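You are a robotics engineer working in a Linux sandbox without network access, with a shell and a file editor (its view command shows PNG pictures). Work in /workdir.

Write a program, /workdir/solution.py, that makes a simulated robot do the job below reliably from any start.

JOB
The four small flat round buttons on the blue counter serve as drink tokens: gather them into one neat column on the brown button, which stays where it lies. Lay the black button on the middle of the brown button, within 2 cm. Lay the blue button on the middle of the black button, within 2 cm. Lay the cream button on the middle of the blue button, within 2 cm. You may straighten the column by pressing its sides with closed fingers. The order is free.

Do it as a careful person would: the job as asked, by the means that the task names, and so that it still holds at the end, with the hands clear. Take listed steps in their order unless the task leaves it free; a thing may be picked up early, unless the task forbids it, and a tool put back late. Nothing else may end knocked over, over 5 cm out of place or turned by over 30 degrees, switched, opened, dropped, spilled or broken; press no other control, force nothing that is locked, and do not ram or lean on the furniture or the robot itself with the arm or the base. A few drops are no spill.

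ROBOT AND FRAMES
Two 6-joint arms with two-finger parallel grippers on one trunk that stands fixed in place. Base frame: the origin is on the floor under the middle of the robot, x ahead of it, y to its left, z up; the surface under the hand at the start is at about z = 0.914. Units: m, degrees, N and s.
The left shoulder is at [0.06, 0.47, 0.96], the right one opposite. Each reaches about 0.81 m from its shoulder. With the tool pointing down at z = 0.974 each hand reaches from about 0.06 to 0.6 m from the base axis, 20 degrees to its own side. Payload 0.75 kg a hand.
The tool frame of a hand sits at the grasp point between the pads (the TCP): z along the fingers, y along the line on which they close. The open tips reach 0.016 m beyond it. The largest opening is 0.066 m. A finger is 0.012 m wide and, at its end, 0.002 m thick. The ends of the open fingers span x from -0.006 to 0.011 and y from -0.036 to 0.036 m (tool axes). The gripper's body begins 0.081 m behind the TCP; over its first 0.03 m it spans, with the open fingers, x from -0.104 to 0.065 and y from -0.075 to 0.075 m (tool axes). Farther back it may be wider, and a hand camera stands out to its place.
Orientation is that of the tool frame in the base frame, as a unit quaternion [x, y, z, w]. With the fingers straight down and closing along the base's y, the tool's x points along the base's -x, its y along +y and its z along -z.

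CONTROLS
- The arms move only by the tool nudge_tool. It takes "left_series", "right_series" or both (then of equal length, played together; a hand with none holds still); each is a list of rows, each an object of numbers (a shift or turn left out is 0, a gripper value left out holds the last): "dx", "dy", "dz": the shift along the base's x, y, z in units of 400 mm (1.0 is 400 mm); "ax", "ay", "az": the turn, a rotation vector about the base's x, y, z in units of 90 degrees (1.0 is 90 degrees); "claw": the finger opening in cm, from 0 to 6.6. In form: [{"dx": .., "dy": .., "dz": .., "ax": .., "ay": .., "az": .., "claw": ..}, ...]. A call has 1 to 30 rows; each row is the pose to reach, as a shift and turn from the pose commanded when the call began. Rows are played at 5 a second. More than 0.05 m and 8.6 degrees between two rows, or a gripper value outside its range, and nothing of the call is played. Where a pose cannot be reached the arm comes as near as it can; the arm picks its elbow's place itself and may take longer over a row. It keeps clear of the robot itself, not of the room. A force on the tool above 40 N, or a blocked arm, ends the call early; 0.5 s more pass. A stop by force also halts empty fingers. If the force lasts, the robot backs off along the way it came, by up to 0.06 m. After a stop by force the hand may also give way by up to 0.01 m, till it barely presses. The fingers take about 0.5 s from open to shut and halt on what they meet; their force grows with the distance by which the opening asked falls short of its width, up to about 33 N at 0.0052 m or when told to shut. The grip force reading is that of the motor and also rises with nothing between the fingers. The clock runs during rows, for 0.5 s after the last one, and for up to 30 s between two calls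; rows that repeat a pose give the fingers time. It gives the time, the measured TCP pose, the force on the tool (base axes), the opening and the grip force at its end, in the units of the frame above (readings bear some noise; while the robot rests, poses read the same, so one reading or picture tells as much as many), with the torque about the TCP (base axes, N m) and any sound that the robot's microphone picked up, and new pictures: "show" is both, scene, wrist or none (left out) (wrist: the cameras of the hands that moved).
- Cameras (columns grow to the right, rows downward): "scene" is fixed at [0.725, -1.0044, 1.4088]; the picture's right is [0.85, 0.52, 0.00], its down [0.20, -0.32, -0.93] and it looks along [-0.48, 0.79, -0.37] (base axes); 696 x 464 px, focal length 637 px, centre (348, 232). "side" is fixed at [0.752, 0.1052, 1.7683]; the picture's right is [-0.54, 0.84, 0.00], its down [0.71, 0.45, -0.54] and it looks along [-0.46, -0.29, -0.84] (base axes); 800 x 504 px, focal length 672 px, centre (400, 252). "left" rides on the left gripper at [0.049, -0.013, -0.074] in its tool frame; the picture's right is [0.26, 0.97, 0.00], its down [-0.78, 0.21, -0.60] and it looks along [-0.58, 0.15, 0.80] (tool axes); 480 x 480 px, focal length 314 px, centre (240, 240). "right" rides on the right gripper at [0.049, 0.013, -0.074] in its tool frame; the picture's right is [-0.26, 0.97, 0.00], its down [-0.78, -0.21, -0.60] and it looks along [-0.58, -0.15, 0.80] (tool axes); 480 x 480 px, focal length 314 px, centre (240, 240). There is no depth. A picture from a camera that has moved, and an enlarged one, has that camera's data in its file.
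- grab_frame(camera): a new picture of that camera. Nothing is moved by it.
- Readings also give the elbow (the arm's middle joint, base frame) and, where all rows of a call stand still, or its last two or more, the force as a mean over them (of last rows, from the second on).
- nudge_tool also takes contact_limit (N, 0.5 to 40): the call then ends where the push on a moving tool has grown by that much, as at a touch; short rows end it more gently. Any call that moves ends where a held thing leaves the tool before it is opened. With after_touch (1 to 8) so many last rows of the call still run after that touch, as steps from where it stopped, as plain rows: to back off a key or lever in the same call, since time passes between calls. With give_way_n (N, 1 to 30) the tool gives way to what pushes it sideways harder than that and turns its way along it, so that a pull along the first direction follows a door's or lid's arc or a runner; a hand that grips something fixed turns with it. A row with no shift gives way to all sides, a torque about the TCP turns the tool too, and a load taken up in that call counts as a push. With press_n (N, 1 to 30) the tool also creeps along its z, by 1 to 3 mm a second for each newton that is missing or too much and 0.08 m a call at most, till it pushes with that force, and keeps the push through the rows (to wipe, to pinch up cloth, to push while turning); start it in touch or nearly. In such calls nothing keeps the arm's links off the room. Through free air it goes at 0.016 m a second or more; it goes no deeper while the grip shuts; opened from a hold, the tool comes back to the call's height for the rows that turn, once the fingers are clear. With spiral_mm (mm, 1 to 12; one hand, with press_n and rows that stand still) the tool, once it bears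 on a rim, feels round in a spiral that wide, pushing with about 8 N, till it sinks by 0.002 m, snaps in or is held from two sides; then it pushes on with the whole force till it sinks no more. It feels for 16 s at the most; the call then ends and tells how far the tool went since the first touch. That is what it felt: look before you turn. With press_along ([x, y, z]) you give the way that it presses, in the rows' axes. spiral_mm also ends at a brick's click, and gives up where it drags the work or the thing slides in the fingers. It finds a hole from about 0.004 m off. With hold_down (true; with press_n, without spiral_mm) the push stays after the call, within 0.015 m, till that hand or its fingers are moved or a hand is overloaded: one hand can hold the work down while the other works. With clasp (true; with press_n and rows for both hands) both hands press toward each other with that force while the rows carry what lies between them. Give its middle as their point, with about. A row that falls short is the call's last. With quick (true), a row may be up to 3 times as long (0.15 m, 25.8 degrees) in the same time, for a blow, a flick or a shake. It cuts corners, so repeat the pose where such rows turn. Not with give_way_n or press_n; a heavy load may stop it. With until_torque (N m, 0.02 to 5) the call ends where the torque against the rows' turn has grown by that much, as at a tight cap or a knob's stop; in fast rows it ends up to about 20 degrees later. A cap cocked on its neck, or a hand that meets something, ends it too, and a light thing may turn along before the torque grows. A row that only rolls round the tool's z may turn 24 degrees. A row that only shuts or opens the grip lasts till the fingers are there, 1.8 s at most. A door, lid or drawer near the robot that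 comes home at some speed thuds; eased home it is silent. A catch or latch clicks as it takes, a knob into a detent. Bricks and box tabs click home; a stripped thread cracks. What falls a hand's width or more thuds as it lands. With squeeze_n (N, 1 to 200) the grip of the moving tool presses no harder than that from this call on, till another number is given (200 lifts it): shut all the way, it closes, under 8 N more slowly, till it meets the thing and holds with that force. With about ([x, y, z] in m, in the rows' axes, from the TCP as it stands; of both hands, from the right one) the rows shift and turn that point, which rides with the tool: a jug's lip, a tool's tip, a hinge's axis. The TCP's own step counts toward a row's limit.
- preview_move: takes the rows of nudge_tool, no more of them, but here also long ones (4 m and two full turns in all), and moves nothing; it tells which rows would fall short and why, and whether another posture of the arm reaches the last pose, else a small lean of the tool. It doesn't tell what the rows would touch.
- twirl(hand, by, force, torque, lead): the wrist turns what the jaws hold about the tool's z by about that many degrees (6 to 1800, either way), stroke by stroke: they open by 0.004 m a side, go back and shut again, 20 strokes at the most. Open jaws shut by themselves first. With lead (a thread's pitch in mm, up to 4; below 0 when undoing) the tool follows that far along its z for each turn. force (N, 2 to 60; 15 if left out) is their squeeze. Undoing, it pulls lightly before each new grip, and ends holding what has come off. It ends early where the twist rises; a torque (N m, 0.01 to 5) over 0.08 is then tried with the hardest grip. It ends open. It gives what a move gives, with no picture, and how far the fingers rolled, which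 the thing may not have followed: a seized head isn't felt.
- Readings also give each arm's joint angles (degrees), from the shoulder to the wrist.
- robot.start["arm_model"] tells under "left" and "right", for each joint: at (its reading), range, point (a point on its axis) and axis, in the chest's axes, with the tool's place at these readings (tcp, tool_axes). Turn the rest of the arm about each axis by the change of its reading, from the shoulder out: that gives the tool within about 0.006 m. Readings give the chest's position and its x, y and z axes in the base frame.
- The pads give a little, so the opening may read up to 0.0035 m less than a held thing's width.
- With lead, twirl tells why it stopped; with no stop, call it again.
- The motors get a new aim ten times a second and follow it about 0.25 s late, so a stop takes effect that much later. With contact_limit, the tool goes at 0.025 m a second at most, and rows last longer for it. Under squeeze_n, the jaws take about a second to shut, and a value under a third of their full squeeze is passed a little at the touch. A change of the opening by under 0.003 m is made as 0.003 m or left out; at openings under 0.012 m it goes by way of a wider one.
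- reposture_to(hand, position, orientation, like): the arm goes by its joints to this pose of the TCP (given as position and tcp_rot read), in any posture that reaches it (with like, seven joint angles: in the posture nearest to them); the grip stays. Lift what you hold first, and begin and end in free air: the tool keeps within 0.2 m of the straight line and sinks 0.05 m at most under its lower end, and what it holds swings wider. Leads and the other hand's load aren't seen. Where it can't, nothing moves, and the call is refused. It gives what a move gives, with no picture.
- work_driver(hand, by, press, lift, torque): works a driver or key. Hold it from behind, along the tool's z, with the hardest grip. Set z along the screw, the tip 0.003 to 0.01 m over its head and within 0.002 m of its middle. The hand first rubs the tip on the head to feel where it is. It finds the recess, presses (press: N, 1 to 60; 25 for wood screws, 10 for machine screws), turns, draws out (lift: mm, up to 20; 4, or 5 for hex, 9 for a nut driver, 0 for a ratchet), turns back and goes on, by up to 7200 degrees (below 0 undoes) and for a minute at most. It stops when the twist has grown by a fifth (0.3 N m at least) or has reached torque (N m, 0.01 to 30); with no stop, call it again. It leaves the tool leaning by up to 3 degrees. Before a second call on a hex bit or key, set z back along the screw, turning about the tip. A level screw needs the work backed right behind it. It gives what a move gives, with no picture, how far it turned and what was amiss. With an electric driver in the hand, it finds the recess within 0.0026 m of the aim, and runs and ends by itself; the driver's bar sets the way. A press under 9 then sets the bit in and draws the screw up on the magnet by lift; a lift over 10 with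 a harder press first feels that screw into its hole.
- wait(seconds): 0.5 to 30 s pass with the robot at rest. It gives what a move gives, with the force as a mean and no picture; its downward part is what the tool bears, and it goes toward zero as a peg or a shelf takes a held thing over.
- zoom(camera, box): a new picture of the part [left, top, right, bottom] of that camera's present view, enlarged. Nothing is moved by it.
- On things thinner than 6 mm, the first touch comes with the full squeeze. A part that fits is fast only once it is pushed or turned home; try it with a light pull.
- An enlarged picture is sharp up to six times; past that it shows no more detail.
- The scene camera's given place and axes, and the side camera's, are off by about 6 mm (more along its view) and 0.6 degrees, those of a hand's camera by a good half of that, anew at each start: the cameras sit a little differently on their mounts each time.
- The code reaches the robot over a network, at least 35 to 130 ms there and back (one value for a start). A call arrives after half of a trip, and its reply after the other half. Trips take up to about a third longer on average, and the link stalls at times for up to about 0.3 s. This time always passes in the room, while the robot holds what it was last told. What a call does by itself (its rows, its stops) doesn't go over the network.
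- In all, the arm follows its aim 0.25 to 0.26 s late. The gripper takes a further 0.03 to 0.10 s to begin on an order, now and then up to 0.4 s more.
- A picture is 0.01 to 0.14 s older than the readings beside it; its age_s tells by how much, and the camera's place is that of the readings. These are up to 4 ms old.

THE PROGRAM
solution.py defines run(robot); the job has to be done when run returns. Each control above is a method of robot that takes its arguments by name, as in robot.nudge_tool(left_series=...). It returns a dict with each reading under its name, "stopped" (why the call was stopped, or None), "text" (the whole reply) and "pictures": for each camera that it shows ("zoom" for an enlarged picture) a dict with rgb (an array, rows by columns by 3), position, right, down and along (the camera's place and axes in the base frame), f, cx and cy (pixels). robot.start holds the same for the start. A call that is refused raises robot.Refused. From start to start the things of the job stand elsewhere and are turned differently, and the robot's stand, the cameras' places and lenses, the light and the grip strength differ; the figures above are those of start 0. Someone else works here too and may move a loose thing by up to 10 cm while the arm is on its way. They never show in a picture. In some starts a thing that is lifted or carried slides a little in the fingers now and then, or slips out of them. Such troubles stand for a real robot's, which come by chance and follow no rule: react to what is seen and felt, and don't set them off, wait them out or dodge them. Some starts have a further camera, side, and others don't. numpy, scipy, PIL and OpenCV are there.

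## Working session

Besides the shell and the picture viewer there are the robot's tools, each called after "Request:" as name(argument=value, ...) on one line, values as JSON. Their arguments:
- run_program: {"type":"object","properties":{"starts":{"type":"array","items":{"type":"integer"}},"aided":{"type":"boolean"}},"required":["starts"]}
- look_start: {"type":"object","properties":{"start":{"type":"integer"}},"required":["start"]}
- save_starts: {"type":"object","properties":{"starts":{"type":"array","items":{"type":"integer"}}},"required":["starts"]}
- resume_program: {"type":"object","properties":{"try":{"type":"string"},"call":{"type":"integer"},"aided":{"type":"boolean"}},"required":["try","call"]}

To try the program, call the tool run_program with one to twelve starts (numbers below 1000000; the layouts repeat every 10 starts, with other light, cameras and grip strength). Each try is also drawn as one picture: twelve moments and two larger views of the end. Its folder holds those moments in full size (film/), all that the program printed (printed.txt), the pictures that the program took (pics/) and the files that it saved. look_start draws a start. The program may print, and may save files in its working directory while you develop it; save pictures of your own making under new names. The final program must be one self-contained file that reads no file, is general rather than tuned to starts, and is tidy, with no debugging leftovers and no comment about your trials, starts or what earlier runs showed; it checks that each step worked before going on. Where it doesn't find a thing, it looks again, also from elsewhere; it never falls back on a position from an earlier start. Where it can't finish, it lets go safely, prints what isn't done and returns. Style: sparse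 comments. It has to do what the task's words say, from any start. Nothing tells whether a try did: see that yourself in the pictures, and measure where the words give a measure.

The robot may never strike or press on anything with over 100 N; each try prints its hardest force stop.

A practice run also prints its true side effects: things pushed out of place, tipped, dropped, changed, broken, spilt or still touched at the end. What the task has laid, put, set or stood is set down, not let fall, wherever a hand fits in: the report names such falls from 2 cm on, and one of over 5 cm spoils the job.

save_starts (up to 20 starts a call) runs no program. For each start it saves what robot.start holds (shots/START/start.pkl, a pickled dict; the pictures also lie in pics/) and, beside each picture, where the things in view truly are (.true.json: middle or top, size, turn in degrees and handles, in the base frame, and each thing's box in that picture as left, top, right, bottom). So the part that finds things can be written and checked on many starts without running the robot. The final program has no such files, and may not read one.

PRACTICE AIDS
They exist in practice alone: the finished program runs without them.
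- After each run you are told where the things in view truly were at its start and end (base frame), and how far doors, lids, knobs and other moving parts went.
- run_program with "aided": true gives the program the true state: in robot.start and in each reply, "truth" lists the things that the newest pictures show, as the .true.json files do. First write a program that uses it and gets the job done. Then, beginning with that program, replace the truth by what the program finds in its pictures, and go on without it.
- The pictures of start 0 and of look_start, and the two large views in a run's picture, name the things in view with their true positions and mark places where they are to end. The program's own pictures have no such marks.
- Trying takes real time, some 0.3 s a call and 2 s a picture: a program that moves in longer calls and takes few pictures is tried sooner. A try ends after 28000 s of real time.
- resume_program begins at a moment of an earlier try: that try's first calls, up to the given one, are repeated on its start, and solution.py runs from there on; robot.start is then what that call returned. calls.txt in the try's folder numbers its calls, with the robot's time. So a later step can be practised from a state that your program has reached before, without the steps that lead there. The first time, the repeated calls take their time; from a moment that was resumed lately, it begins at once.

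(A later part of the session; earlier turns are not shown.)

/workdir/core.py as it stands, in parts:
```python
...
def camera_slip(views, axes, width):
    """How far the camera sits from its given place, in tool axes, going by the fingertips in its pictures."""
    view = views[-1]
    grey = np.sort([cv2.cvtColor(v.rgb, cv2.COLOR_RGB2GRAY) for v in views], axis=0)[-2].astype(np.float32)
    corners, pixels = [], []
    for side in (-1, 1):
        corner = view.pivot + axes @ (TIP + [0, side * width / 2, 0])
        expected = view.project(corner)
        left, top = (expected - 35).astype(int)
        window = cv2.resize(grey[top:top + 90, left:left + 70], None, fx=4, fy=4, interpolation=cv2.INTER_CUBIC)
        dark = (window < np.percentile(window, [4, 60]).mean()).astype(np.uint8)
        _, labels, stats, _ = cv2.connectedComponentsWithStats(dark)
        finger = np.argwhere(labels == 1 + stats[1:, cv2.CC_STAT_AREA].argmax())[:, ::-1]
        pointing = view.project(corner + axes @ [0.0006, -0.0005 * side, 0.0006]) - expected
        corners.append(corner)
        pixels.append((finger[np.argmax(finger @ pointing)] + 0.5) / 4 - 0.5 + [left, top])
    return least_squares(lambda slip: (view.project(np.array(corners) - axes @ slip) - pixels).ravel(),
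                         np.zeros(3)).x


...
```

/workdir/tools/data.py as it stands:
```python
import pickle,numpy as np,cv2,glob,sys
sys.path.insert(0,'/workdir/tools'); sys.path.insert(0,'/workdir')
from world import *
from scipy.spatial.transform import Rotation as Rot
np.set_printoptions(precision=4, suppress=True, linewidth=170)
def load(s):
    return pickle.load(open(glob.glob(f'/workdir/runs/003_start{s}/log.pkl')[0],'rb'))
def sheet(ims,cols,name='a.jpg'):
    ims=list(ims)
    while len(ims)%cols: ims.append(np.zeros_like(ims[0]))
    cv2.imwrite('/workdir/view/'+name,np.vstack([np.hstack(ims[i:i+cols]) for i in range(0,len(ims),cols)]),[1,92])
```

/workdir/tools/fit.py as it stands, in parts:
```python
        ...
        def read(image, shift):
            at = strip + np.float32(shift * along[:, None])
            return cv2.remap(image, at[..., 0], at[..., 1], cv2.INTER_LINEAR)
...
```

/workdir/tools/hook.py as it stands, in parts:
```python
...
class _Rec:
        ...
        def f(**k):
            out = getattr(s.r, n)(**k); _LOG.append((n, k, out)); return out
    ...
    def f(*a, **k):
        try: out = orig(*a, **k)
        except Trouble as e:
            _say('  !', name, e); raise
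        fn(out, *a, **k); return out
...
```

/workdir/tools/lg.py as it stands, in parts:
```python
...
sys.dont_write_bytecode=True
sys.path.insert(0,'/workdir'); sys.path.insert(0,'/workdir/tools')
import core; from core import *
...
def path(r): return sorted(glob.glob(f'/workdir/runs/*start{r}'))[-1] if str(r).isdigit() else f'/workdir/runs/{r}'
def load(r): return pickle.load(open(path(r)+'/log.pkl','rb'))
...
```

```bash
cd /workdir && grep -n "INSPECTED\|grip 0" runs/005_start32/trace.txt | cut -c1-120; sed -n 30,75p runs/005_start32/trace.txt | cut -c1-170
```

```text
38:INSPECTED right brown [392.5,58.0,-0.1] lean 30 yaw 58
50:INSPECTED right black [415.7,-75.2,3.6] lean 30 yaw 18
58:60 grip 0 0.0 [414.3,-76.9,1.9] F [1.4,3.1,6.0]
71:INSPECTED right brown [393.0,58.1,-0.1] lean 30 yaw 58
83:INSPECTED right black [423.6,-70.5,5.2] lean 30 yaw 18
90:86 grip 0 0.0 [424.5,-73.1,2.7] F [-2.7,-4.9,1.1]
104:INSPECTED right brown [392.8,58.3,0.3] lean 30 yaw 58
117:INSPECTED right black [442.9,-60.3,4.6] lean 30 yaw 18
124:114 grip 0 0.0 [442.0,-61.1,2.6] F [1.2,3.2,5.9]
137:INSPECTED right brown [393.0,57.9,0.1] lean 30 yaw 58
150:INSPECTED right black [450.6,-52.3,4.1] lean 30 yaw 18
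158:142 grip 0 0.0 [449.0,-51.6,3.7] F [2.2,5.9,7.9]
170:INSPECTED right brown [392.7,58.2,0.1] lean 30 yaw 58
189:INSPECTED right brown [392.6,57.9,-0.2] lean 30 yaw 58
200:INSPECTED right black [461.1,-50.6,5.7] lean 30 yaw 46
210:184 grip 0 0.0 [461.0,-52.2,3.1] F [-2.7,-3.0,4.3]
224:INSPECTED right brown [392.6,58.2,-0.2] lean 30 yaw 58
238:INSPECTED right black [473.7,-38.2,-1.0] lean 30 yaw 46
247:215 grip 0 0.0236 [477.8,-41.2,-0.1] F [16.2,13.5,7.8]
276:INSPECTED right black [391.6,57.5,3.6] lean 30 yaw 58
291:INSPECTED left black [385.5,63.6,6.8] lean 20 yaw -52
305:INSPECTED left blue [460.0,134.5,5.4] lean 20 yaw -25
315:272 grip 0 0.0 [455.3,133.9,5.0] F [0.0,-1.5,5.0]
330:INSPECTED left black [387.6,61.1,3.8] lean 20 yaw -52
341:INSPECTED left blue [464.2,133.2,-0.3] lean 20 yaw -25
349:300 grip 0 0.0238 [460.6,132.4,-0.9] F [4.7,-7.2,10.8]
38 grip 4.2 0.042 [372.8,37.8,84.8] F [-3.9,-6.4,0.5]
40 t75 r to [386.6,57.8,50.0] err [0.4,-2.2,-2.9] [-0.1,0.1,-0.1] F [-11.9,-18.5,-3.4] w 0.042
  align [0.48,0.38,-1.06] -4.9
  found {'brown': (0.63,[387.6,53.8,8.0]),'blue': (0.61,[462.6,120.8,4.0])}
42 t78 r to [386.5,52.1,35.0] err [1.6,4.1,2.8] [0.6,-0.2,-0.2] F [4.2,10.0,6.7] w 0.042
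  align [-0.21,-0.06,-0.84] -5.3
  found {'brown': (0.62,[389.2,55.4,4.0])}
  fit 43 [392.5,58.0,-5.4] d [3.3,2.6,-4.1] s 0.95
INSPECTED right brown [392.5,58.0,-0.1] lean 30 yaw 58
44 t80 r to [388.2,56.1,60.3] err [-0.5,-2.1,-8.4]  F [-12.4,-18.0,-7.4] w 0.042
45 t82 r to [399.4,-75.3,85.0] err [2.7,4.3,-4.4] [-1.3,-0.2,0.3] F [12.2,17.9,3.4] w 0.042
47 t84 r to [418.4,-69.1,50.0] err [0.0,-2.4,19.0] [1.3,-1.5,-0.2] F [1.9,4.1,7.1] w 0.042
48 t85 r to [418.4,-69.1,50.0] err [-1.3,-1.6,-4.4] [-0.2,0.6,-0.3] F [-10.0,-12.8,-2.9] w 0.042
  align [0.22,-0.65,1.3] -5.1
  found {'black': (0.62,[420.4,-74.1,0.0])}
50 t87 r to [418.5,-74.7,27.0] err [-0.6,3.9,5.7] [0.4,-0.2,0.0] F [2.2,4.3,6.5] w 0.042
51 t88 r to [418.5,-74.7,27.0] err [0.6,-0.0,-0.7] [0.2,-0.1,0.1] F [1.5,3.5,5.4] w 0.042
  align [-0.47,0.07,0.61] -4.9
  found {'black': (0.59,[411.6,-75.7,8.0])}
  fit 52 [415.7,-75.2,-1.2] d [4.1,0.5,-4.4] s 0.66
INSPECTED right black [415.7,-75.2,3.6] lean 30 yaw 18
53 t91 r to [413.8,-75.8,13.5] err [0.6,-3.1,-2.8] [-0.4,0.2,0.1] F [4.2,5.6,6.4] w 0.042
  fit 54 [416.4,-76.2,-2.5] d [0.6,-1.0,-1.2] s 0.69
55 t92 r to [414.5,-76.8,7.4] err [0.0,-1.0,0.4]  F [1.1,1.2,4.9] w 0.042
  fit 56 [416.4,-76.3,-2.6] d [0.0,-0.1,-0.2] s 0.67
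57 t93 r to [414.5,-76.9,4.5] err [-0.4,-0.2,0.7]  F [2.4,3.0,7.3] w 0.042
58 t94 r to [414.5,-76.9,3.3] err [-0.3,0.2,0.4]  F [2.4,3.4,6.2] w 0.042
59 t95 r to [414.5,-76.9,3.2] err [-0.4,0.1,-0.0]  F [1.2,2.8,5.9] w 0.042
60 grip 0 0.0 [414.3,-76.9,1.9] F [1.4,3.1,6.0]
61 grip 4.2 0.042 [414.3,-76.9,1.9] F [-1.1,-2.6,-0.2]
62 t100 r to [414.3,-76.9,59.9] err [-1.3,-0.4,-24.2]  F [-0.5,-3.7,-9.5] w 0.042
63 t101 r to [413.0,-77.3,59.9] err [-0.5,0.0,-0.3]  F [-0.7,-1.8,-9.7] w 0.042
64 t103 r to [376.0,40.8,84.9] err [2.4,0.6,15.5] [2.2,0.3,-0.4] F [-14.7,-21.7,-9.4] w 0.042
66 t104 r to [386.6,57.8,49.9] err [-2.0,-0.9,1.0] [-0.1,0.6,0.4] F [-11.1,-18.7,-3.2] w 0.042
  align [0.29,0.35,-1.69] -4.9
  found {'brown': (0.59,[389.6,55.8,4.0]),'blue': (0.6,[465.6,121.8,4.0])}
68 t107 r to [388.5,54.1,31.0] err [0.3,3.4,6.5] [0.4,-0.8,0.0] F [2.3,4.5,7.1] w 0.042
69 t108 r to [388.5,54.1,31.0] err [-0.4,-1.6,-5.4] [-0.2,0.0,0.1] F [4.9,8.2,4.8] w 0.042
  align [-0.05,-0.15,-0.53] -5.0
  found {'brown': (0.62,[389.6,55.0,4.0])}
  fit 70 [393.0,58.1,-5.1] d [3.5,3.1,-4.1] s 0.93
INSPECTED right brown [393.0,58.1,-0.1] lean 30 yaw 58
71 t110 r to [388.1,52.5,60.0] err [-2.1,-0.9,-12.0]  F [-9.4,-15.0,-8.2] w 0.042
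72 t112 r to [386.0,51.6,60.0] err [0.4,0.3,2.1]  F [-11.2,-17.0,-8.3] w 0.042
73 t114 r to [399.4,-75.3,88.6] err [2.1,4.8,-1.6] [-1.4,-0.2,-0.0] F [12.7,18.3,3.2] w 0.042
75 t115 r to [418.4,-69.1,53.6] err [0.3,-3.2,19.1] [1.4,-1.5,-0.1] F [1.8,4.5,7.0] w 0.042
```

```bash
cd /workdir && sed -n 238,292p runs/005_start32/trace.txt | cut -c1-150; python3 tools/lg.py 32 205 250
```

```text
INSPECTED right black [473.7,-38.2,-1.0] lean 30 yaw 46
207 t275 r to [472.3,-39.7,13.1] err [-3.8,-3.1,-2.9] [-0.7,0.7,-0.3] F [-14.5,-14.8,-2.6] w 0.0424
  fit 208 [473.7,-37.9,-4.1] d [0.0,0.3,-0.2] s 0.92
209 t277 r to [472.3,-39.4,3.9] err [-0.5,0.1,0.2]  F [-15.6,-14.5,-0.7] w 0.0424
  fit 210 [473.7,-37.8,-3.8] d [-0.1,0.1,0.4] s 0.88
211 t278 r to [472.3,-39.2,1.2] err [0.2,0.7,1.4]  F [-13.2,-12.6,0.5] w 0.0424
212 t279 r to [472.3,-39.2,0.5] err [0.8,1.7,1.2]  F [-10.5,-8.9,1.0] w 0.0424
213 t280 r to [472.3,-39.2,0.2] err [2.4,2.4,1.8]  F [4.9,5.6,6.4] w 0.0424
214 t280 r to [472.3,-39.2,1.7] err [2.1,1.4,-1.5]  F [13.4,14.8,9.1] w 0.0422
215 grip 0 0.0236 [477.8,-41.2,-0.1] F [16.2,13.5,7.8]
216 t283 r to [477.8,-41.2,30.0] err [-8.2,-3.1,-24.8]  F [-2.7,-3.9,-9.1] w 0.0232
217 t284 r to [469.5,-44.4,30.0] err [0.6,0.8,0.4]  F [-2.4,-3.2,-9.6] w 0.0232
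218 t287 r to [392.8,58.5,32.5] err [-0.1,1.2,22.0] [1.6,-1.4,-0.2] F [-12.9,-21.4,-6.5] w 0.0232
  fit 219 [392.8,58.4,48.5] d [0.2,-1.0,-0.5] s 1.10
  fit 219 [393.0,57.9,-5.3] d [0.4,-0.3,-0.4] s 0.62
220 t289 r to [392.9,59.3,26.7] err [0.8,2.7,5.1] [0.9,-0.2,0.2] F [1.9,3.5,6.1] w 0.0232
  fit 221 [394.0,60.8,25.8] d [0.3,0.3,-0.1] s 1.19
  fit 221 [392.9,58.1,-4.9] d [-0.0,0.2,0.4] s 0.91
222 t290 r to [392.6,59.2,16.8] err [2.0,-0.1,0.5] [-0.2,0.1,-0.2] F [2.9,2.8,5.5] w 0.0232
  fit 223 [394.4,57.6,11.8] d [-0.5,-0.3,0.5] s 1.11
224 t292 r to [393.2,59.5,10.0] err [0.5,-0.4,-0.4]  F [4.9,4.2,7.7] w 0.0232
  fit 225 [393.2,57.8,4.0] d [-0.2,0.0,-0.0] s 0.98
226 t293 r to [393.4,59.5,6.5] err [-0.9,-0.4,0.1]  F [4.6,5.4,7.1] w 0.0232
227 t294 r to [393.4,59.5,6.3] err [-0.9,-0.4,-1.6]  F [-3.9,-6.1,3.8] w 0.0232
228 grip 4.2 0.042 [392.6,59.0,4.6] F [9.3,13.8,5.0]
229 t298 r to [392.6,59.0,59.8] err [-0.3,1.0,-10.1]  F [-12.9,-19.7,-7.9] w 0.042
230 t299 r to [392.3,59.9,59.8] err [-0.2,-0.1,-0.9]  F [-12.5,-19.6,-8.5] w 0.042
231 t300 r to [376.0,40.8,88.8] err [2.1,0.7,-10.7] [-0.8,0.4,0.0] F [17.0,25.2,6.5] w 0.042
233 t301 r to [386.6,57.8,53.8] err [-2.7,-4.3,16.8] [1.1,-0.6,-0.3] F [-13.6,-21.8,-4.8] w 0.042
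234 t302 r to [386.6,57.8,53.8] err [-0.1,0.6,1.2] [0.3,-0.1,-0.1] F [-13.0,-18.4,-4.7] w 0.042
  align [0.21,0.89,-1.71] -5.7
  found {'black': (0.51,[385.6,52.8,12.0]),'blue': (0.62,[462.6,118.8,4.0])}
236 t305 r to [384.5,51.1,39.0] err [0.6,2.8,-8.6] [-0.7,0.2,0.4] F [9.8,16.7,5.5] w 0.042
237 t306 r to [384.5,51.1,39.0] err [0.5,1.6,-10.3] [-0.7,0.6,0.0] F [15.3,24.7,2.7] w 0.042
238 t307 r to [384.5,51.1,39.0] err [0.3,1.0,0.1] [0.0,0.0,-0.1] F [13.0,20.9,0.0] w 0.042
  align [-0.16,-0.5,-0.37] -4.8
  found {'black': (0.52,[388.0,54.4,8.0])}
  fit 239 [391.6,57.5,-1.2] d [3.7,3.0,-4.4] s 0.87
INSPECTED right black [391.6,57.5,3.6] lean 30 yaw 58
240 t309 r to [385.0,52.1,89.8] err [-0.7,-0.8,-4.7]  F [-2.2,-4.6,-10.1] w 0.042
241 t314 r to [270.0,-420.0,194.8] err [4.0,-0.9,29.1] [-0.8,-1.5,-0.2] F [0.5,1.4,-9.2] w 0.042
242 grip 6.6 0.066 [273.6,-421.2,224.5] F [0.6,0.4,-7.7]
243 t319 l to [374.1,73.5,88.6] err [-4.2,5.7,1.8] [-0.2,0.4,0.3] F [-10.2,12.9,-4.0] w 0.066
244 grip 4.2 0.042 [371.3,77.0,90.8] F [-4.0,5.2,0.2]
246 t322 l to [386.6,57.8,53.6] err [-2.3,1.9,-1.6] [0.1,0.2,0.1] F [-11.5,14.7,-2.8] w 0.042
  align [0.38,0.26,-1.68] 1.7
  found {'black': (0.53,[382.6,65.8,12.0]),'blue': (0.56,[457.6,129.8,8.0]),'cream': (0.64,[475.6,-3.2,0.0])}
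248 t326 l to [381.3,67.4,39.0] err [1.5,-3.2,-9.0] [0.7,0.8,-0.3] F [9.5,-12.1,2.7] w 0.042
249 t327 l to [381.3,67.4,39.0] err [2.0,-0.2,-7.3] [0.6,0.2,-0.1] F [11.7,-16.7,0.5] w 0.042
250 t328 l to [381.3,67.4,39.0] err [0.9,0.7,-0.8] [0.2,-0.1,0.1] F [11.6,-15.6,0.7] w 0.042
  align [-0.18,0.36,-0.25] 1.8
  found {'black': (0.54,[382.6,65.8,12.0])}
  fit 251 [385.5,63.6,8.6] d [2.9,-2.2,-5.2] s 0.59
INSPECTED left black [385.5,63.6,6.8] lean 20 yaw -52
252 t331 l to [382.2,68.0,53.2] err [-2.6,2.8,-5.4]  F [1.4,-1.6,-8.8] w 0.042
```

View /workdir/view/a.jpg

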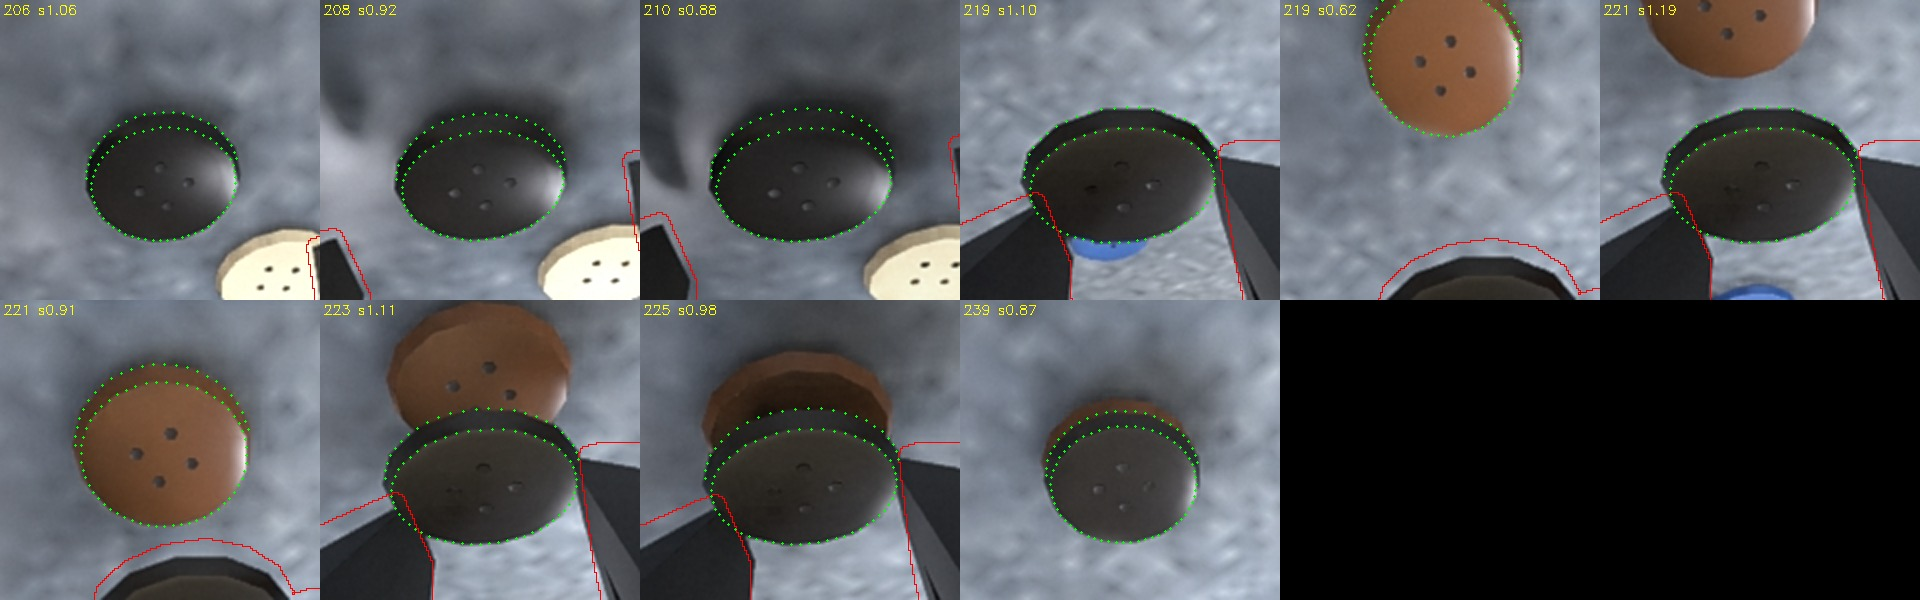

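```bash
cd /workdir && sed -n 316,400p runs/005_start32/trace.txt | cut -c1-150; python3 tools/lg.py 32 251 330
```

```text
273 grip 4.2 0.042 [455.7,133.8,4.6] F [2.5,-1.6,5.5]
274 t356 l to [455.7,133.8,53.1] err [-2.2,2.4,-24.7]  F [1.1,-0.3,-8.6] w 0.042
275 t358 l to [453.6,136.3,53.1] err [0.9,-2.2,-0.5]  F [2.1,-1.2,-7.9] w 0.042
276 t359 l to [374.1,73.5,91.8] err [3.4,-0.4,1.5] [-0.4,0.8,0.2] F [3.1,-3.7,-6.0] w 0.042
278 t361 l to [386.6,57.8,56.8] err [-1.8,1.3,25.6] [-2.3,-1.3,-0.3] F [2.1,-1.3,6.7] w 0.042
279 t362 l to [386.6,57.8,56.8] err [-2.5,0.2,-1.7] [0.0,-0.2,0.1] F [-3.1,3.7,1.9] w 0.042
  align [0.61,-0.03,-1.29] 2.0
  found {'black': (0.54,[383.6,65.8,12.0]),'blue': (0.55,[458.6,128.8,8.0]),'cream': (0.65,[475.6,-4.2,0.0])}
281 t365 l to [382.3,67.4,39.0] err [-0.9,-1.5,-11.5] [1.1,0.5,-0.6] F [7.1,-10.4,4.1] w 0.042
282 t366 l to [382.3,67.4,39.0] err [-0.5,2.3,-11.9] [1.5,1.2,0.2] F [-0.4,0.5,-8.0] w 0.042
283 t367 l to [382.3,67.4,39.0] err [3.0,-1.3,1.3] [-0.6,-0.2,0.3] F [10.6,-12.7,-1.3] w 0.042
  align [-0.2,0.49,0.15] 1.9
  found {'black': (0.53,[387.6,61.0,4.0])}
  fit 284 [387.6,61.1,5.7] d [-0.0,0.1,-0.2] s 1.11
INSPECTED left black [387.6,61.1,3.8] lean 20 yaw -52
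285 t370 l to [385.1,66.0,53.1] err [-1.0,0.5,-3.6]  F [0.8,-0.4,-8.3] w 0.042
286 t372 l to [445.9,140.0,90.4] err [-0.6,-2.2,-1.1] [0.6,-0.3,-0.8] F [0.4,-1.8,-8.1] w 0.042
288 t373 l to [464.1,131.6,55.4] err [0.6,0.8,23.9] [-2.0,-2.2,0.3] F [1.7,-2.2,6.1] w 0.042
289 t374 l to [464.1,131.6,55.4] err [-0.6,1.6,0.9] [0.2,0.2,0.4] F [-7.6,8.4,-1.4] w 0.042
  align [0.14,-0.76,0.18] 3.1
  found {'blue': (0.64,[459.1,135.6,8.0]),'cream': (0.61,[466.1,15.6,12.0])}
291 t379 l to [457.2,136.4,35.0] err [1.1,-0.6,-2.5] [0.6,0.1,0.1] F [5.4,-5.2,5.3] w 0.042
  align [-0.79,0.25,0.73] 2.6
  found {'blue': (0.63,[460.7,134.0,4.0])}
  fit 292 [464.2,133.2,2.4] d [3.5,-0.8,-4.3] s 0.94
INSPECTED left blue [464.2,133.2,-0.3] lean 20 yaw -25
293 t382 l to [462.4,134.0,14.5] err [-1.0,-1.2,4.1] [-0.4,-0.2,-0.1] F [2.2,-2.7,5.8] w 0.042
  fit 294 [463.9,133.0,2.1] d [-0.3,-0.2,-0.3] s 1.00
295 t383 l to [462.1,133.9,7.8] err [0.5,-0.9,0.7] [-0.1,0.1,-0.2] F [0.0,-1.6,5.1] w 0.042
  fit 296 [463.4,133.1,2.3] d [-0.4,0.1,0.2] s 1.02
297 t384 l to [461.6,133.9,3.4] err [-0.1,0.0,0.3]  F [1.3,-1.7,6.5] w 0.042
298 t386 l to [461.6,133.9,1.2] err [0.5,-0.1,0.6]  F [0.4,-2.0,5.8] w 0.042
299 t386 l to [461.6,133.9,0.7] err [-0.3,0.8,-1.4]  F [2.0,-2.9,6.8] w 0.042
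300 grip 0 0.0238 [460.6,132.4,-0.9] F [4.7,-7.2,10.8]
301 t389 l to [460.6,132.4,30.0] err [-1.3,5.5,-20.4]  F [-1.5,1.0,-7.6] w 0.0238
302 t390 l to [459.3,137.9,30.0] err [0.8,-0.5,-3.5]  F [1.5,-2.1,-8.7] w 0.0238
303 t392 l to [386.1,62.9,35.2] err [0.7,-0.9,3.0] [-0.5,0.5,0.3] F [12.8,-15.8,1.0] w 0.0238
  fit 304 [389.1,59.8,40.6] d [0.8,-0.4,-0.1] s 1.30
  fit 304 [387.6,61.1,5.7] d [0.0,0.0,0.0] s 1.20
305 t394 l to [385.3,63.3,20.9] err [-0.4,-0.1,3.5] [-0.5,0.1,-0.0] F [11.5,-15.1,1.5] w 0.0238
  fit 306 [386.9,60.7,26.9] d [-0.2,-0.2,0.1] s 0.99
307 t395 l to [385.6,63.5,14.6] err [0.3,-0.8,9.3] [-0.6,-0.7,-0.1] F [4.3,-5.8,0.9] w 0.0238
  fit 308 [387.8,60.2,26.1] d [-0.0,-0.1,-0.3] s 1.05
309 t397 l to [385.6,63.6,14.5] err [-0.5,-1.1,5.7] [-1.0,-0.4,-0.1] F [2.5,-4.9,5.8] w 0.0238
  fit 310 [387.1,60.4,22.5] d [0.0,0.3,0.1] s 0.99
311 t398 l to [385.6,63.3,12.8] err [0.5,-0.2,3.6]  F [-0.3,-2.7,5.9] w 0.0238
  fit 312 [387.9,60.5,18.6] d [-0.2,-0.4,-0.2] s 0.96
313 t399 l to [385.8,63.7,11.2] err [-0.1,-0.2,-0.1]  F [1.0,-0.6,6.9] w 0.0238
314 t400 l to [385.8,63.7,8.7] err [0.5,-0.0,0.2]  F [1.1,-2.3,6.4] w 0.0238
315 t401 l to [385.8,63.7,8.3] err [0.2,0.3,-1.1]  F [1.9,-3.4,6.6] w 0.0238
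316 grip 4.2 0.0418 [385.4,64.8,5.1] F [1.4,-2.7,5.2]
317 t404 l to [385.4,64.8,53.1] err [-0.0,3.2,-25.2]  F [0.6,-1.7,-8.0] w 0.0418
318 t405 l to [385.4,68.0,53.1] err [1.2,-1.4,0.4]  F [0.9,0.5,-9.0] w 0.0418
319 t406 l to [374.1,73.5,92.8] err [0.8,-3.9,1.2] [0.3,-0.1,-0.3] F [1.9,0.1,-6.8] w 0.0418
321 t407 l to [386.6,57.8,57.8] err [-1.7,1.6,22.4] [-2.4,-1.6,-0.1] F [1.1,-3.4,5.5] w 0.0418
322 t408 l to [386.6,57.8,57.8] err [-1.7,2.3,-2.1] [0.4,0.4,0.1] F [-11.4,14.2,-4.4] w 0.0418
  align [0.36,-0.27,-0.26] 2.7
  found {'black': (0.33,[375.6,56.8,0.0]),'brown': (0.48,[382.6,62.8,12.0]),'cream': (0.66,[469.6,-0.2,4.0])}
  ! inspect the blue button is not where it was
324 t411 l to [384.9,60.3,82.3] err [1.6,-0.5,-3.8]  F [-9.5,12.7,-7.1] w 0.0418
325 t415 l to [270.0,420.0,187.3] err [2.6,-5.6,6.6] [0.3,-0.4,-0.2] F [7.8,-4.3,4.5] w 0.0418
326 grip 6.6 0.0658 [271.5,414.3,193.6] F [6.3,-4.7,2.4]
327 t418 l to [280.0,410.0,157.3] err [1.2,2.3,1.6] [0.1,0.3,-0.2] F [10.0,-2.7,7.8] w 0.0658
329 t419 l to [280.0,350.0,157.3] err [-2.9,2.9,0.9] [-0.2,-0.8,0.2] F [-5.5,6.7,-5.9] w 0.0658
331 t420 l to [280.0,290.0,157.3] err [-1.0,-0.5,0.9] [0.2,0.2,-0.1] F [-5.3,8.5,-8.3] w 0.0658
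333 t422 l to [280.0,230.0,157.3] err [-2.2,2.6,-2.2] [0.5,0.1,0.0] F [-6.3,9.3,-6.3] w 0.0658
335 t423 l to [280.0,170.0,157.3] err [3.8,-0.9,1.7] [-0.5,-0.2,0.2] F [-4.6,11.5,-7.9] w 0.0658
337 t424 l to [280.0,110.0,157.3] err [-1.4,2.4,-1.0] [-0.1,-0.1,-0.2] F [-4.3,14.0,-8.8] w 0.0658
339 t426 l to [280.0,50.0,157.3] err [3.7,-3.4,-3.2] [0.0,0.1,0.5] F [-6.6,17.7,-9.6] w 0.0658
  align [0.05,-0.58,2.52] -0.3
  found {'blue': (0.35,[375.0,68.7,0.0]),'brown': (0.36,[400.0,57.5,0.0]),'cream': (0.61,[492.5,-2.5,0.0])}
341 t438 l to [270.0,420.0,190.3] err [3.0,-0.5,4.5] [0.0,-0.0,-0.9] F [9.3,-4.7,7.0] w 0.0658
342 grip 6.6 0.0658 [272.3,420.0,194.3] F [5.8,-2.8,2.1]
343 t441 r to [280.0,-410.0,164.8] err [-1.5,0.0,4.5] [0.4,-0.7,-0.3] F [9.4,1.2,9.9] w 0.066
345 t442 r to [280.0,-350.0,164.8] err [-3.5,-1.5,-4.5] [-0.2,0.2,0.2] F [-7.5,-6.4,-8.1] w 0.066
347 t444 r to [280.0,-290.0,164.8] err [-0.7,-2.2,-0.3] [-0.1,-0.2,0.3] F [-6.8,-8.0,-9.0] w 0.066
349 t445 r to [280.0,-230.0,164.8] err [1.3,0.5,-1.7] [-0.2,-0.0,-0.4] F [-5.9,-9.9,-7.7] w 0.066
351 t446 r to [280.0,-170.0,164.8] err [0.4,-0.3,0.7] [0.0,-0.3,-0.0] F [-6.3,-11.4,-9.6] w 0.066
353 t448 r to [280.0,-110.0,164.8] err [0.1,0.7,-2.3] [0.0,0.1,-0.2] F [-7.5,-14.1,-10.2] w 0.066
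355 t449 r to [280.0,-50.0,164.8] err [2.7,1.7,0.9] [-0.1,0.2,0.2] F [-8.2,-18.5,-12.1] w 0.066
  align [-0.08,-0.17,2.76] 2.3
  found {'blue': (0.5,[357.5,60.0,0.0]),'cream': (0.62,[467.5,-10.0,0.0])}
357 t469 r to [270.0,-420.0,187.7] err [4.4,3.5,3.9] [0.5,-0.4,0.4] F [9.6,4.2,8.2] w 0.066
358 grip 6.6 0.066 [274.1,-416.6,191.4] F [9.3,3.9,7.4]
359 t474 l to [368.0,65.2,88.8] err [-5.3,-1.2,-6.0] [-0.1,0.2,0.4] F [-8.8,14.6,-4.1] w 0.0658
```

View /workdir/view/a.jpg

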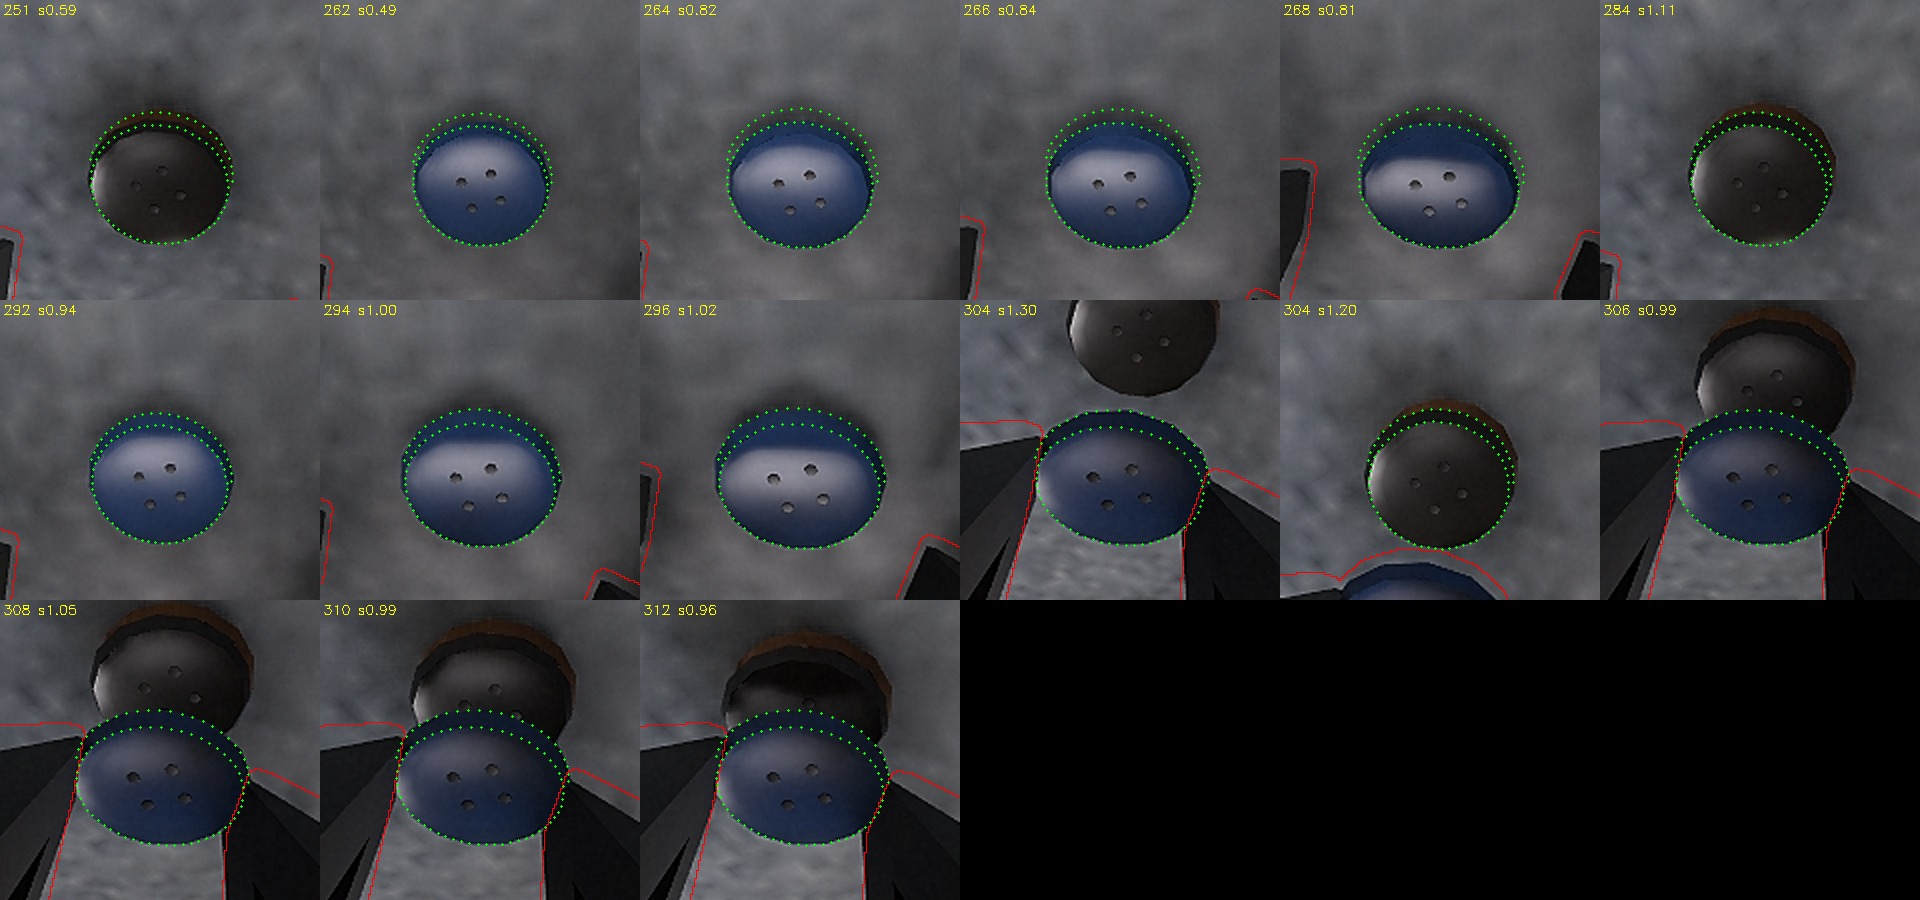

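```bash
cd /workdir && cat > tools/pics.py <<'E'
import sys; sys.path.insert(0,'/workdir/tools')
from lg import *
L,F=load(sys.argv[1]); ims=[]
for i in range(int(sys.argv[2]),int(sys.argv[3])+1):
    n,k,o=L[i]
    for c,p in o.get('pictures',{}).items():
        im=np.asarray(p['rgb'])[:,:,::-1].copy(); cv2.putText(im,f'{i} {c}',(3,14),0,.5,(0,255,255)); ims.append(cv2.resize(im,(400,400),interpolation=cv2.INTER_AREA))
sheet(ims,int(sys.argv[4]) if len(sys.argv)>4 else 4)
E
python3 tools/pics.py 32 312 323 3; sed -n 313,320p runs/005_start32/calls.txt | cut -c1-200
```

```text
313 398.9 s nudge_tool
314 399.9 s nudge_tool
315 400.8 s nudge_tool
316 402.4 s nudge_tool
317 403.7 s nudge_tool
318 404.9 s nudge_tool
319 406.1 s nudge_tool
320 406.1 s grab_frame
```

View /workdir/view/a.jpg

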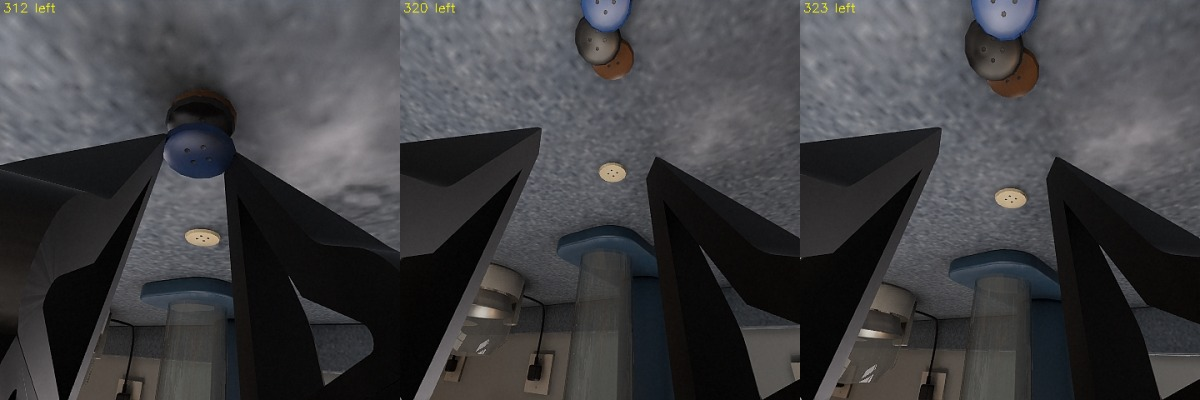

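```bash
cd /workdir && cat > tools/lays.py <<'E'
import sys,glob,re,os,numpy as np
for d in sorted(glob.glob('/workdir/runs/%s_start*'%sys.argv[1])):
    t=open(d+'/trace.txt').read().split('\n')
    held=False
    for i,l in enumerate(t):
        if ' grip 0 ' in l: held=float(l.split()[3])>0.01
        elif ' grip ' in l and held:
            held=False
            mv=[x for x in t[:i] if ' to [' in x][-3:]
            P=[(np.array(eval(re.search(r'to (\[.*?\])',x).group(1))),np.array(eval(re.search(r'err (\[.*?\])',x).group(1))),eval(re.search(r'F (\[.*?\])',x).group(1))) for x in mv]
            g=np.array(eval(l.split()[4])); nx=[x for x in t[i:] if ' to [' in x][0]
            res=[x for x in t[i:] if x.startswith('INSP') or x.startswith('  !')][0]
            print(d[-2:],l.split()[0],mv[-1].split()[2],'z',' '.join('%.1f>%.1f(F%.0f)'%(a[2],a[2]+b[2],f[2]) for a,b,f in P),'open d',(g-P[-1][0]-P[-1][1]).round(1),'rise',re.search(r'err (\[.*?\])',nx).group(1),res[10:42],'tip',P[-1][0][:2])
E
python3 tools/lays.py 005
```

```text
31 104 r z 10.7>11.6(F7) 8.0>7.2(F7) 6.4>5.8(F6) open d [-0.2  0.1 -0.7] rise [-1.1,-1.0,-17.0] right black [329.9,39.1,4.0] lea tip [329.8  37.8]
31 161 l z 11.8>11.0(F5) 9.2>10.1(F6) 9.1>8.8(F5) open d [-0.  -0.1  0.1] rise [-0.4,1.1,-21.5] left blue [329.7,49.7,8.4] lean  tip [329.2  50.7]
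31 216 l z 15.6>16.2(F5) 13.5>14.6(F7) 12.8>12.9(F6) open d [ 0.2 -0.1 -0. ] rise [-1.2,2.6,-22.7] left cream [330.4,49.8,12.4] lea tip [328.4  50.7]
32 228 r z 10.0>9.6(F8) 6.5>6.6(F7) 6.3>4.7(F4) open d [ 0.1 -0.1 -0.1] rise [-0.3,1.0,-10.1] right black [391.6,57.5,3.6] lea tip [393.4  59.5]
32 316 l z 11.2>11.1(F7) 8.7>8.9(F6) 8.3>7.2(F7) open d [-0.6  0.8 -2.1] rise [-0.0,3.2,-25.2] t the blue button is not where i tip [385.8  63.7]
33 75 r z 10.4>12.5(F6) 8.5>8.9(F6) 8.6>4.8(F6) open d [-0.4  0.1  0.1] rise [-0.1,-0.8,-15.7] right black [312.2,17.4,4.1] lea tip [311.1  16. ]
33 134 l z 11.5>15.0(F5) 11.1>10.8(F5) 9.4>9.2(F5) open d [ 0.   0.1 -0.3] rise [-0.6,1.8,-22.2] left blue [315.2,27.9,8.2] lean  tip [313.8  28.9]
33 183 l z 17.5>17.8(F6) 14.1>14.1(F6) 12.6>12.8(F6) open d [-0.1 -0.4 -0.6] rise [-0.1,2.0,-23.0] left cream [315.2,28.5,12.4] lea tip [313.9  30.1]
34 78 l z 13.3>13.1(F7) 8.3>8.6(F7) 6.3>6.1(F6) open d [-0.1  0.1 -0.3] rise [-2.5,1.8,-21.4] left black [422.3,121.5,3.1] lea tip [421.2 121.9]
34 153 l z 12.2>12.8(F6) 10.1>10.2(F7) 9.4>9.2(F6) open d [-0.1 -0.  -0.1] rise [-0.6,2.8,-21.4] left blue [422.0,122.8,8.2] lean tip [418.7 125.2]
34 202 l z 17.0>16.3(F6) 13.5>13.5(F6) 12.7>12.6(F6) open d [-0.  -0.  -0.2] rise [-1.6,2.1,-21.3] left cream [420.9,121.2,12.0] le tip [418.1 122.8]
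35 109 r z 8.2>11.6(F5) 7.6>8.3(F6) 6.2>6.0(F6) open d [-0.6 -0.2 -0.6] rise [-1.5,-1.5,-21.8] right black [400.2,-33.6,3.9] le tip [398.2 -36.5]
35 170 r z 16.3>15.1(F2) 11.6>12.1(F4) 10.6>7.4(F1) open d [0.7 0.5 0.1] rise [-0.2,1.3,-23.6] right blue [401.9,-32.4,7.0] lea tip [406.3 -34.6]
35 227 r z 13.2>13.9(F7) 13.2>13.6(F6) 13.2>12.7(F6) open d [-0.9 -0.1 -1.4] rise [-1.2,-1.2,-24.8] right cream [398.2,-30.8,12.0] l tip [398.2 -31.7]
36 84 r z 5.7>7.2(F3) 5.7>7.3(F5) 7.0>6.0(F4) open d [-0.2 -0.2 -0.2] rise [-1.8,-1.6,-23.8] right black [376.1,31.3,3.9] lea tip [374.7  29.3]
36 162 l z 14.3>15.0(F6) 11.7>11.9(F6) 10.5>9.6(F6) open d [-0.2  0.  -0.2] rise [-1.1,1.7,-22.2] left blue [375.5,37.3,6.8] lean  tip [374.9  38.8]
36 213 l z 17.2>16.7(F6) 14.3>14.3(F7) 13.8>13.4(F6) open d [-0.3  0.1 -0.2] rise [-0.3,1.1,-22.8] left cream [374.6,37.4,12.1] lea tip [373.4  41.3]
37 106 r z 14.0>14.0(F5) 9.9>9.9(F6) 8.0>7.9(F7) open d [-0.1 -0.3 -1.4] rise [-1.1,-2.4,-16.7] right black [309.9,-132.4,5.0] l tip [ 307.3 -133.4]
37 165 r z 20.4>20.9(F7) 18.1>18.0(F7) 17.2>16.0(F6) open d [ 0.5  0.2 -0.3] rise [-1.3,-1.8,-15.8] right blue [303.4,-137.4,9.9] le tip [ 306.5 -133.4]
38 109 l z 6.3>6.6(F6) 3.4>2.9(F5) 2.1>2.4(F5) open d [-0.4  0.1 -1.7] rise [-0.3,1.9,-21.4] left brown [379.6,182.4,-0.5] le tip [428.6   7.8]
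38 152 l z 12.3>12.9(F6) 8.1>8.5(F5) 6.1>5.1(F3) open d [-0.2  0.2 -0.5] rise [-2.2,2.3,-16.9] left black [378.4,183.4,2.8] lea tip [376.8 184. ]
38 228 l z 15.3>16.2(F7) 11.9>11.9(F6) 9.9>9.5(F7) open d [-1.   0.5 -1.6] rise [-1.1,2.4,-16.4] left blue [379.0,184.3,7.7] lean tip [378.4 184.4]
38 279 l z 15.2>16.9(F6) 13.6>15.8(F7) 13.1>12.7(F7) open d [-1.  -0.5 -0.6] rise [-1.8,1.7,-17.9] left cream [378.0,183.6,11.9] le tip [374.8 186.8]
39 165 r z 16.0>16.4(F6) 9.5>6.6(F6) 6.3>5.0(F-3) open d [-0.5  0.  -0.9] rise [-1.0,-1.8,-9.6] right black [444.9,53.3,5.1] lea tip [443.4  50.9]
39 228 l z 7.8>8.6(F6) 7.8>8.3(F8) 8.1>8.1(F10) open d [-0.3  1.5 -2.8] rise [-2.0,1.9,-25.7] left blue [443.7,39.2,8.0] lean  tip [447.2  42.2]
```

```bash
cd /workdir && f=runs/005_start39/trace.txt; a=$(grep -n "^209 \|^210 " $f | head -1 | cut -d: -f1); sed -n "$((a-22)),$((a+40))p" $f | cut -c1-135; python3 tools/lg.py 39 150 240
```

```text
190 t265 l to [498.2,148.9,85.0] err [0.5,-5.1,0.5] [0.6,-0.3,-0.4] F [7.6,-8.9,-2.5] w 0.0422
192 t266 l to [516.9,141.9,50.0] err [-1.0,4.6,20.8] [-1.0,-1.7,0.4] F [0.5,-1.0,5.7] w 0.0422
193 t267 l to [516.9,141.9,50.0] err [0.0,3.0,-2.6] [-0.0,0.3,0.3] F [-6.7,5.6,0.5] w 0.0422
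  align [-0.56,-0.9,-0.37] 2.1
  found {'blue': (0.61,[500.9,133.9,8.0])}
195 t273 l to [500.9,133.9,56.0] err [1.1,0.1,-11.0] [0.6,0.7,-0.1] F [-3.4,5.3,-5.9] w 0.0422
196 t274 l to [500.9,133.9,56.0] err [1.0,-0.3,-7.2] [0.7,0.8,0.0] F [-1.9,3.0,-8.0] w 0.0422
197 t275 l to [500.9,133.9,56.0] err [1.5,-1.8,-1.6] [0.1,0.2,-0.1] F [11.7,-11.4,-1.7] w 0.0422
198 t276 l to [499.0,134.6,35.0] err [-0.7,-1.5,1.9] [-0.3,-0.1,0.1] F [15.7,-14.1,0.4] w 0.0422
  align [-0.24,-0.02,1.31] 1.5
  found {'blue': (0.58,[502.5,131.5,4.0])}
  fit 199 [508.6,129.8,1.2] d [6.1,-1.7,-4.3] s 0.86
INSPECTED left blue [508.6,129.8,-0.3] lean 30 yaw -21
200 t280 l to [506.7,130.5,16.5] err [-1.4,-1.3,20.0] [-1.4,-1.7,0.1] F [-3.6,3.1,2.6] w 0.0422
  fit 201 [509.1,128.9,0.3] d [0.6,-0.9,-0.9] s 0.87
202 t282 l to [507.3,129.6,15.6] err [-0.8,1.9,-1.7] [0.1,-0.0,-0.2] F [-6.8,5.5,2.3] w 0.0422
  fit 203 [508.6,129.4,0.2] d [-0.5,0.5,-0.1] s 0.81
204 t283 l to [506.8,130.1,5.3] err [1.1,-0.1,2.8]  F [1.5,-1.7,6.5] w 0.0422
  fit 205 [508.5,129.3,0.2] d [-0.1,-0.1,0.0] s 0.81
206 t284 l to [506.6,130.0,2.7] err [0.7,1.2,-0.6]  F [1.6,-1.0,5.3] w 0.0422
207 t285 l to [506.6,130.0,0.0] err [0.7,1.1,-0.2]  F [-5.0,5.2,3.7] w 0.0418
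208 grip 0 0.0228 [506.7,130.1,-0.1] F [-9.1,9.2,2.5]
209 t288 l to [506.7,130.1,30.0] err [-1.9,1.1,-20.6]  F [-2.5,3.1,-6.0] w 0.0228
210 t289 l to [504.9,131.2,30.0] err [-0.5,-0.1,-5.6]  F [0.3,0.2,-8.4] w 0.0228
211 t291 l to [447.1,44.3,36.9] err [0.3,-0.0,9.4] [-1.1,0.4,0.4] F [-3.9,5.9,-6.2] w 0.0228
  fit 212 [449.2,43.9,45.1] d [0.5,1.0,2.1] s 0.69
  fit 212 [448.8,42.7,1.5] d [0.4,-0.2,-0.0] s 0.90
213 t293 l to [447.0,43.1,24.2] err [2.7,-0.5,15.5] [-1.4,-1.2,-0.1] F [2.8,-3.1,6.4] w 0.0228
  fit 214 [451.4,42.0,38.2] d [-0.1,-0.2,-0.3] s 0.67
  fit 214 [448.7,42.1,1.4] d [-0.2,-0.6,-0.1] s 0.82
215 t295 l to [447.0,42.7,21.3] err [-1.0,0.0,-1.4] [0.2,0.1,0.1] F [-7.1,9.6,-0.4] w 0.0228
  fit 216 [448.6,41.5,17.2] d [0.9,-0.6,-1.2] s 0.59
217 t296 l to [446.1,43.3,13.1] err [0.7,-1.9,3.3]  F [0.4,-2.0,6.4] w 0.0228
  fit 218 [448.4,40.7,14.3] d [-0.9,0.5,0.6] s 0.53
219 t297 l to [447.0,42.8,12.3] err [-1.0,-0.9,-0.7]  F [1.3,-2.8,6.2] w 0.0228
  fit 220 [446.8,41.9,10.6] d [-0.9,0.7,1.0] s 0.67
221 t299 l to [447.9,42.1,11.3] err [-1.4,0.7,-0.9]  F [-3.3,2.4,3.7] w 0.0228
  fit 222 [447.9,42.7,8.9] d [0.7,-0.0,-0.5] s 0.66
223 t300 l to [447.2,42.2,8.2] err [0.2,0.3,0.5]  F [-3.6,2.7,4.6] w 0.0228
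224 t301 l to [447.2,42.2,7.8] err [0.4,0.2,0.7]  F [-8.1,9.7,3.3] w 0.0228
225 t302 l to [447.2,42.2,7.8] err [0.7,-0.2,0.8]  F [-2.4,2.4,5.8] w 0.0228
226 t303 l to [447.2,42.2,7.8] err [0.8,-0.6,0.5]  F [3.0,-3.3,7.7] w 0.0228
227 t304 l to [447.2,42.2,8.1] err [1.2,-0.8,0.0]  F [8.0,-8.1,10.2] w 0.0228
228 grip 4.2 0.0418 [448.1,42.9,5.3] F [4.9,-3.3,7.3]
229 t307 l to [448.1,42.9,57.2] err [-2.0,1.9,-25.7]  F [1.0,0.1,-7.9] w 0.0418
230 t308 l to [446.1,44.8,57.2] err [1.3,-2.0,-0.9]  F [0.0,0.7,-7.5] w 0.0418
231 t309 l to [443.1,66.4,92.7] err [0.4,-5.6,7.2] [-0.6,-0.1,-0.2] F [13.1,-15.9,1.6] w 0.0418
233 t311 l to [456.9,51.9,57.7] err [-4.6,5.1,19.4] [-1.4,-1.2,-0.3] F [-1.6,0.1,4.0] w 0.0418
234 t312 l to [456.9,51.9,57.7] err [1.3,1.3,-3.9] [0.2,0.1,0.1] F [-11.6,15.0,-3.5] w 0.0418
  align [-0.12,0.09,-1.3] -1.9
  found {'blue': (0.59,[440.9,42.9,12.0])}
236 t316 l to [440.9,42.9,60.0] err [3.2,-0.4,-7.3] [0.5,0.3,0.2] F [-3.1,4.3,-2.9] w 0.0418
237 t317 l to [440.9,42.9,60.0] err [0.6,-0.9,-9.1] [0.8,0.4,0.1] F [13.4,-15.3,0.7] w 0.0418
238 t318 l to [440.9,42.9,60.0] err [-1.4,-1.8,-4.8] [0.4,0.4,-0.3] F [6.4,-10.3,-3.3] w 0.0418
239 t319 l to [439.5,44.3,39.0] err [-1.9,-0.7,3.2] [-0.1,0.2,0.1] F [13.4,-17.6,1.7] w 0.0418
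  align [-0.21,0.21,1.54] -1.9
  found {'blue': (0.57,[444.1,38.9,8.0])}
  fit 240 [443.7,39.2,6.1] d [-0.4,0.3,0.0] s 1.00
INSPECTED left blue [443.7,39.2,8.0] lean 30 yaw -46
241 t321 l to [437.5,43.5,56.9] err [-0.7,2.1,-4.1]  F [-0.6,-1.3,-7.9] w 0.0418
242 t323 l to [443.1,66.4,88.7] err [-0.8,-0.9,24.8] [-2.0,-1.6,0.1] F [-15.9,16.2,-8.2] w 0.0418
244 t324 l to [456.9,51.9,53.7] err [0.6,3.8,1.0] [0.2,0.3,-0.1] F [-15.2,16.1,-4.8] w 0.0418
  align [0.52,-0.54,-0.77] -1.2
```

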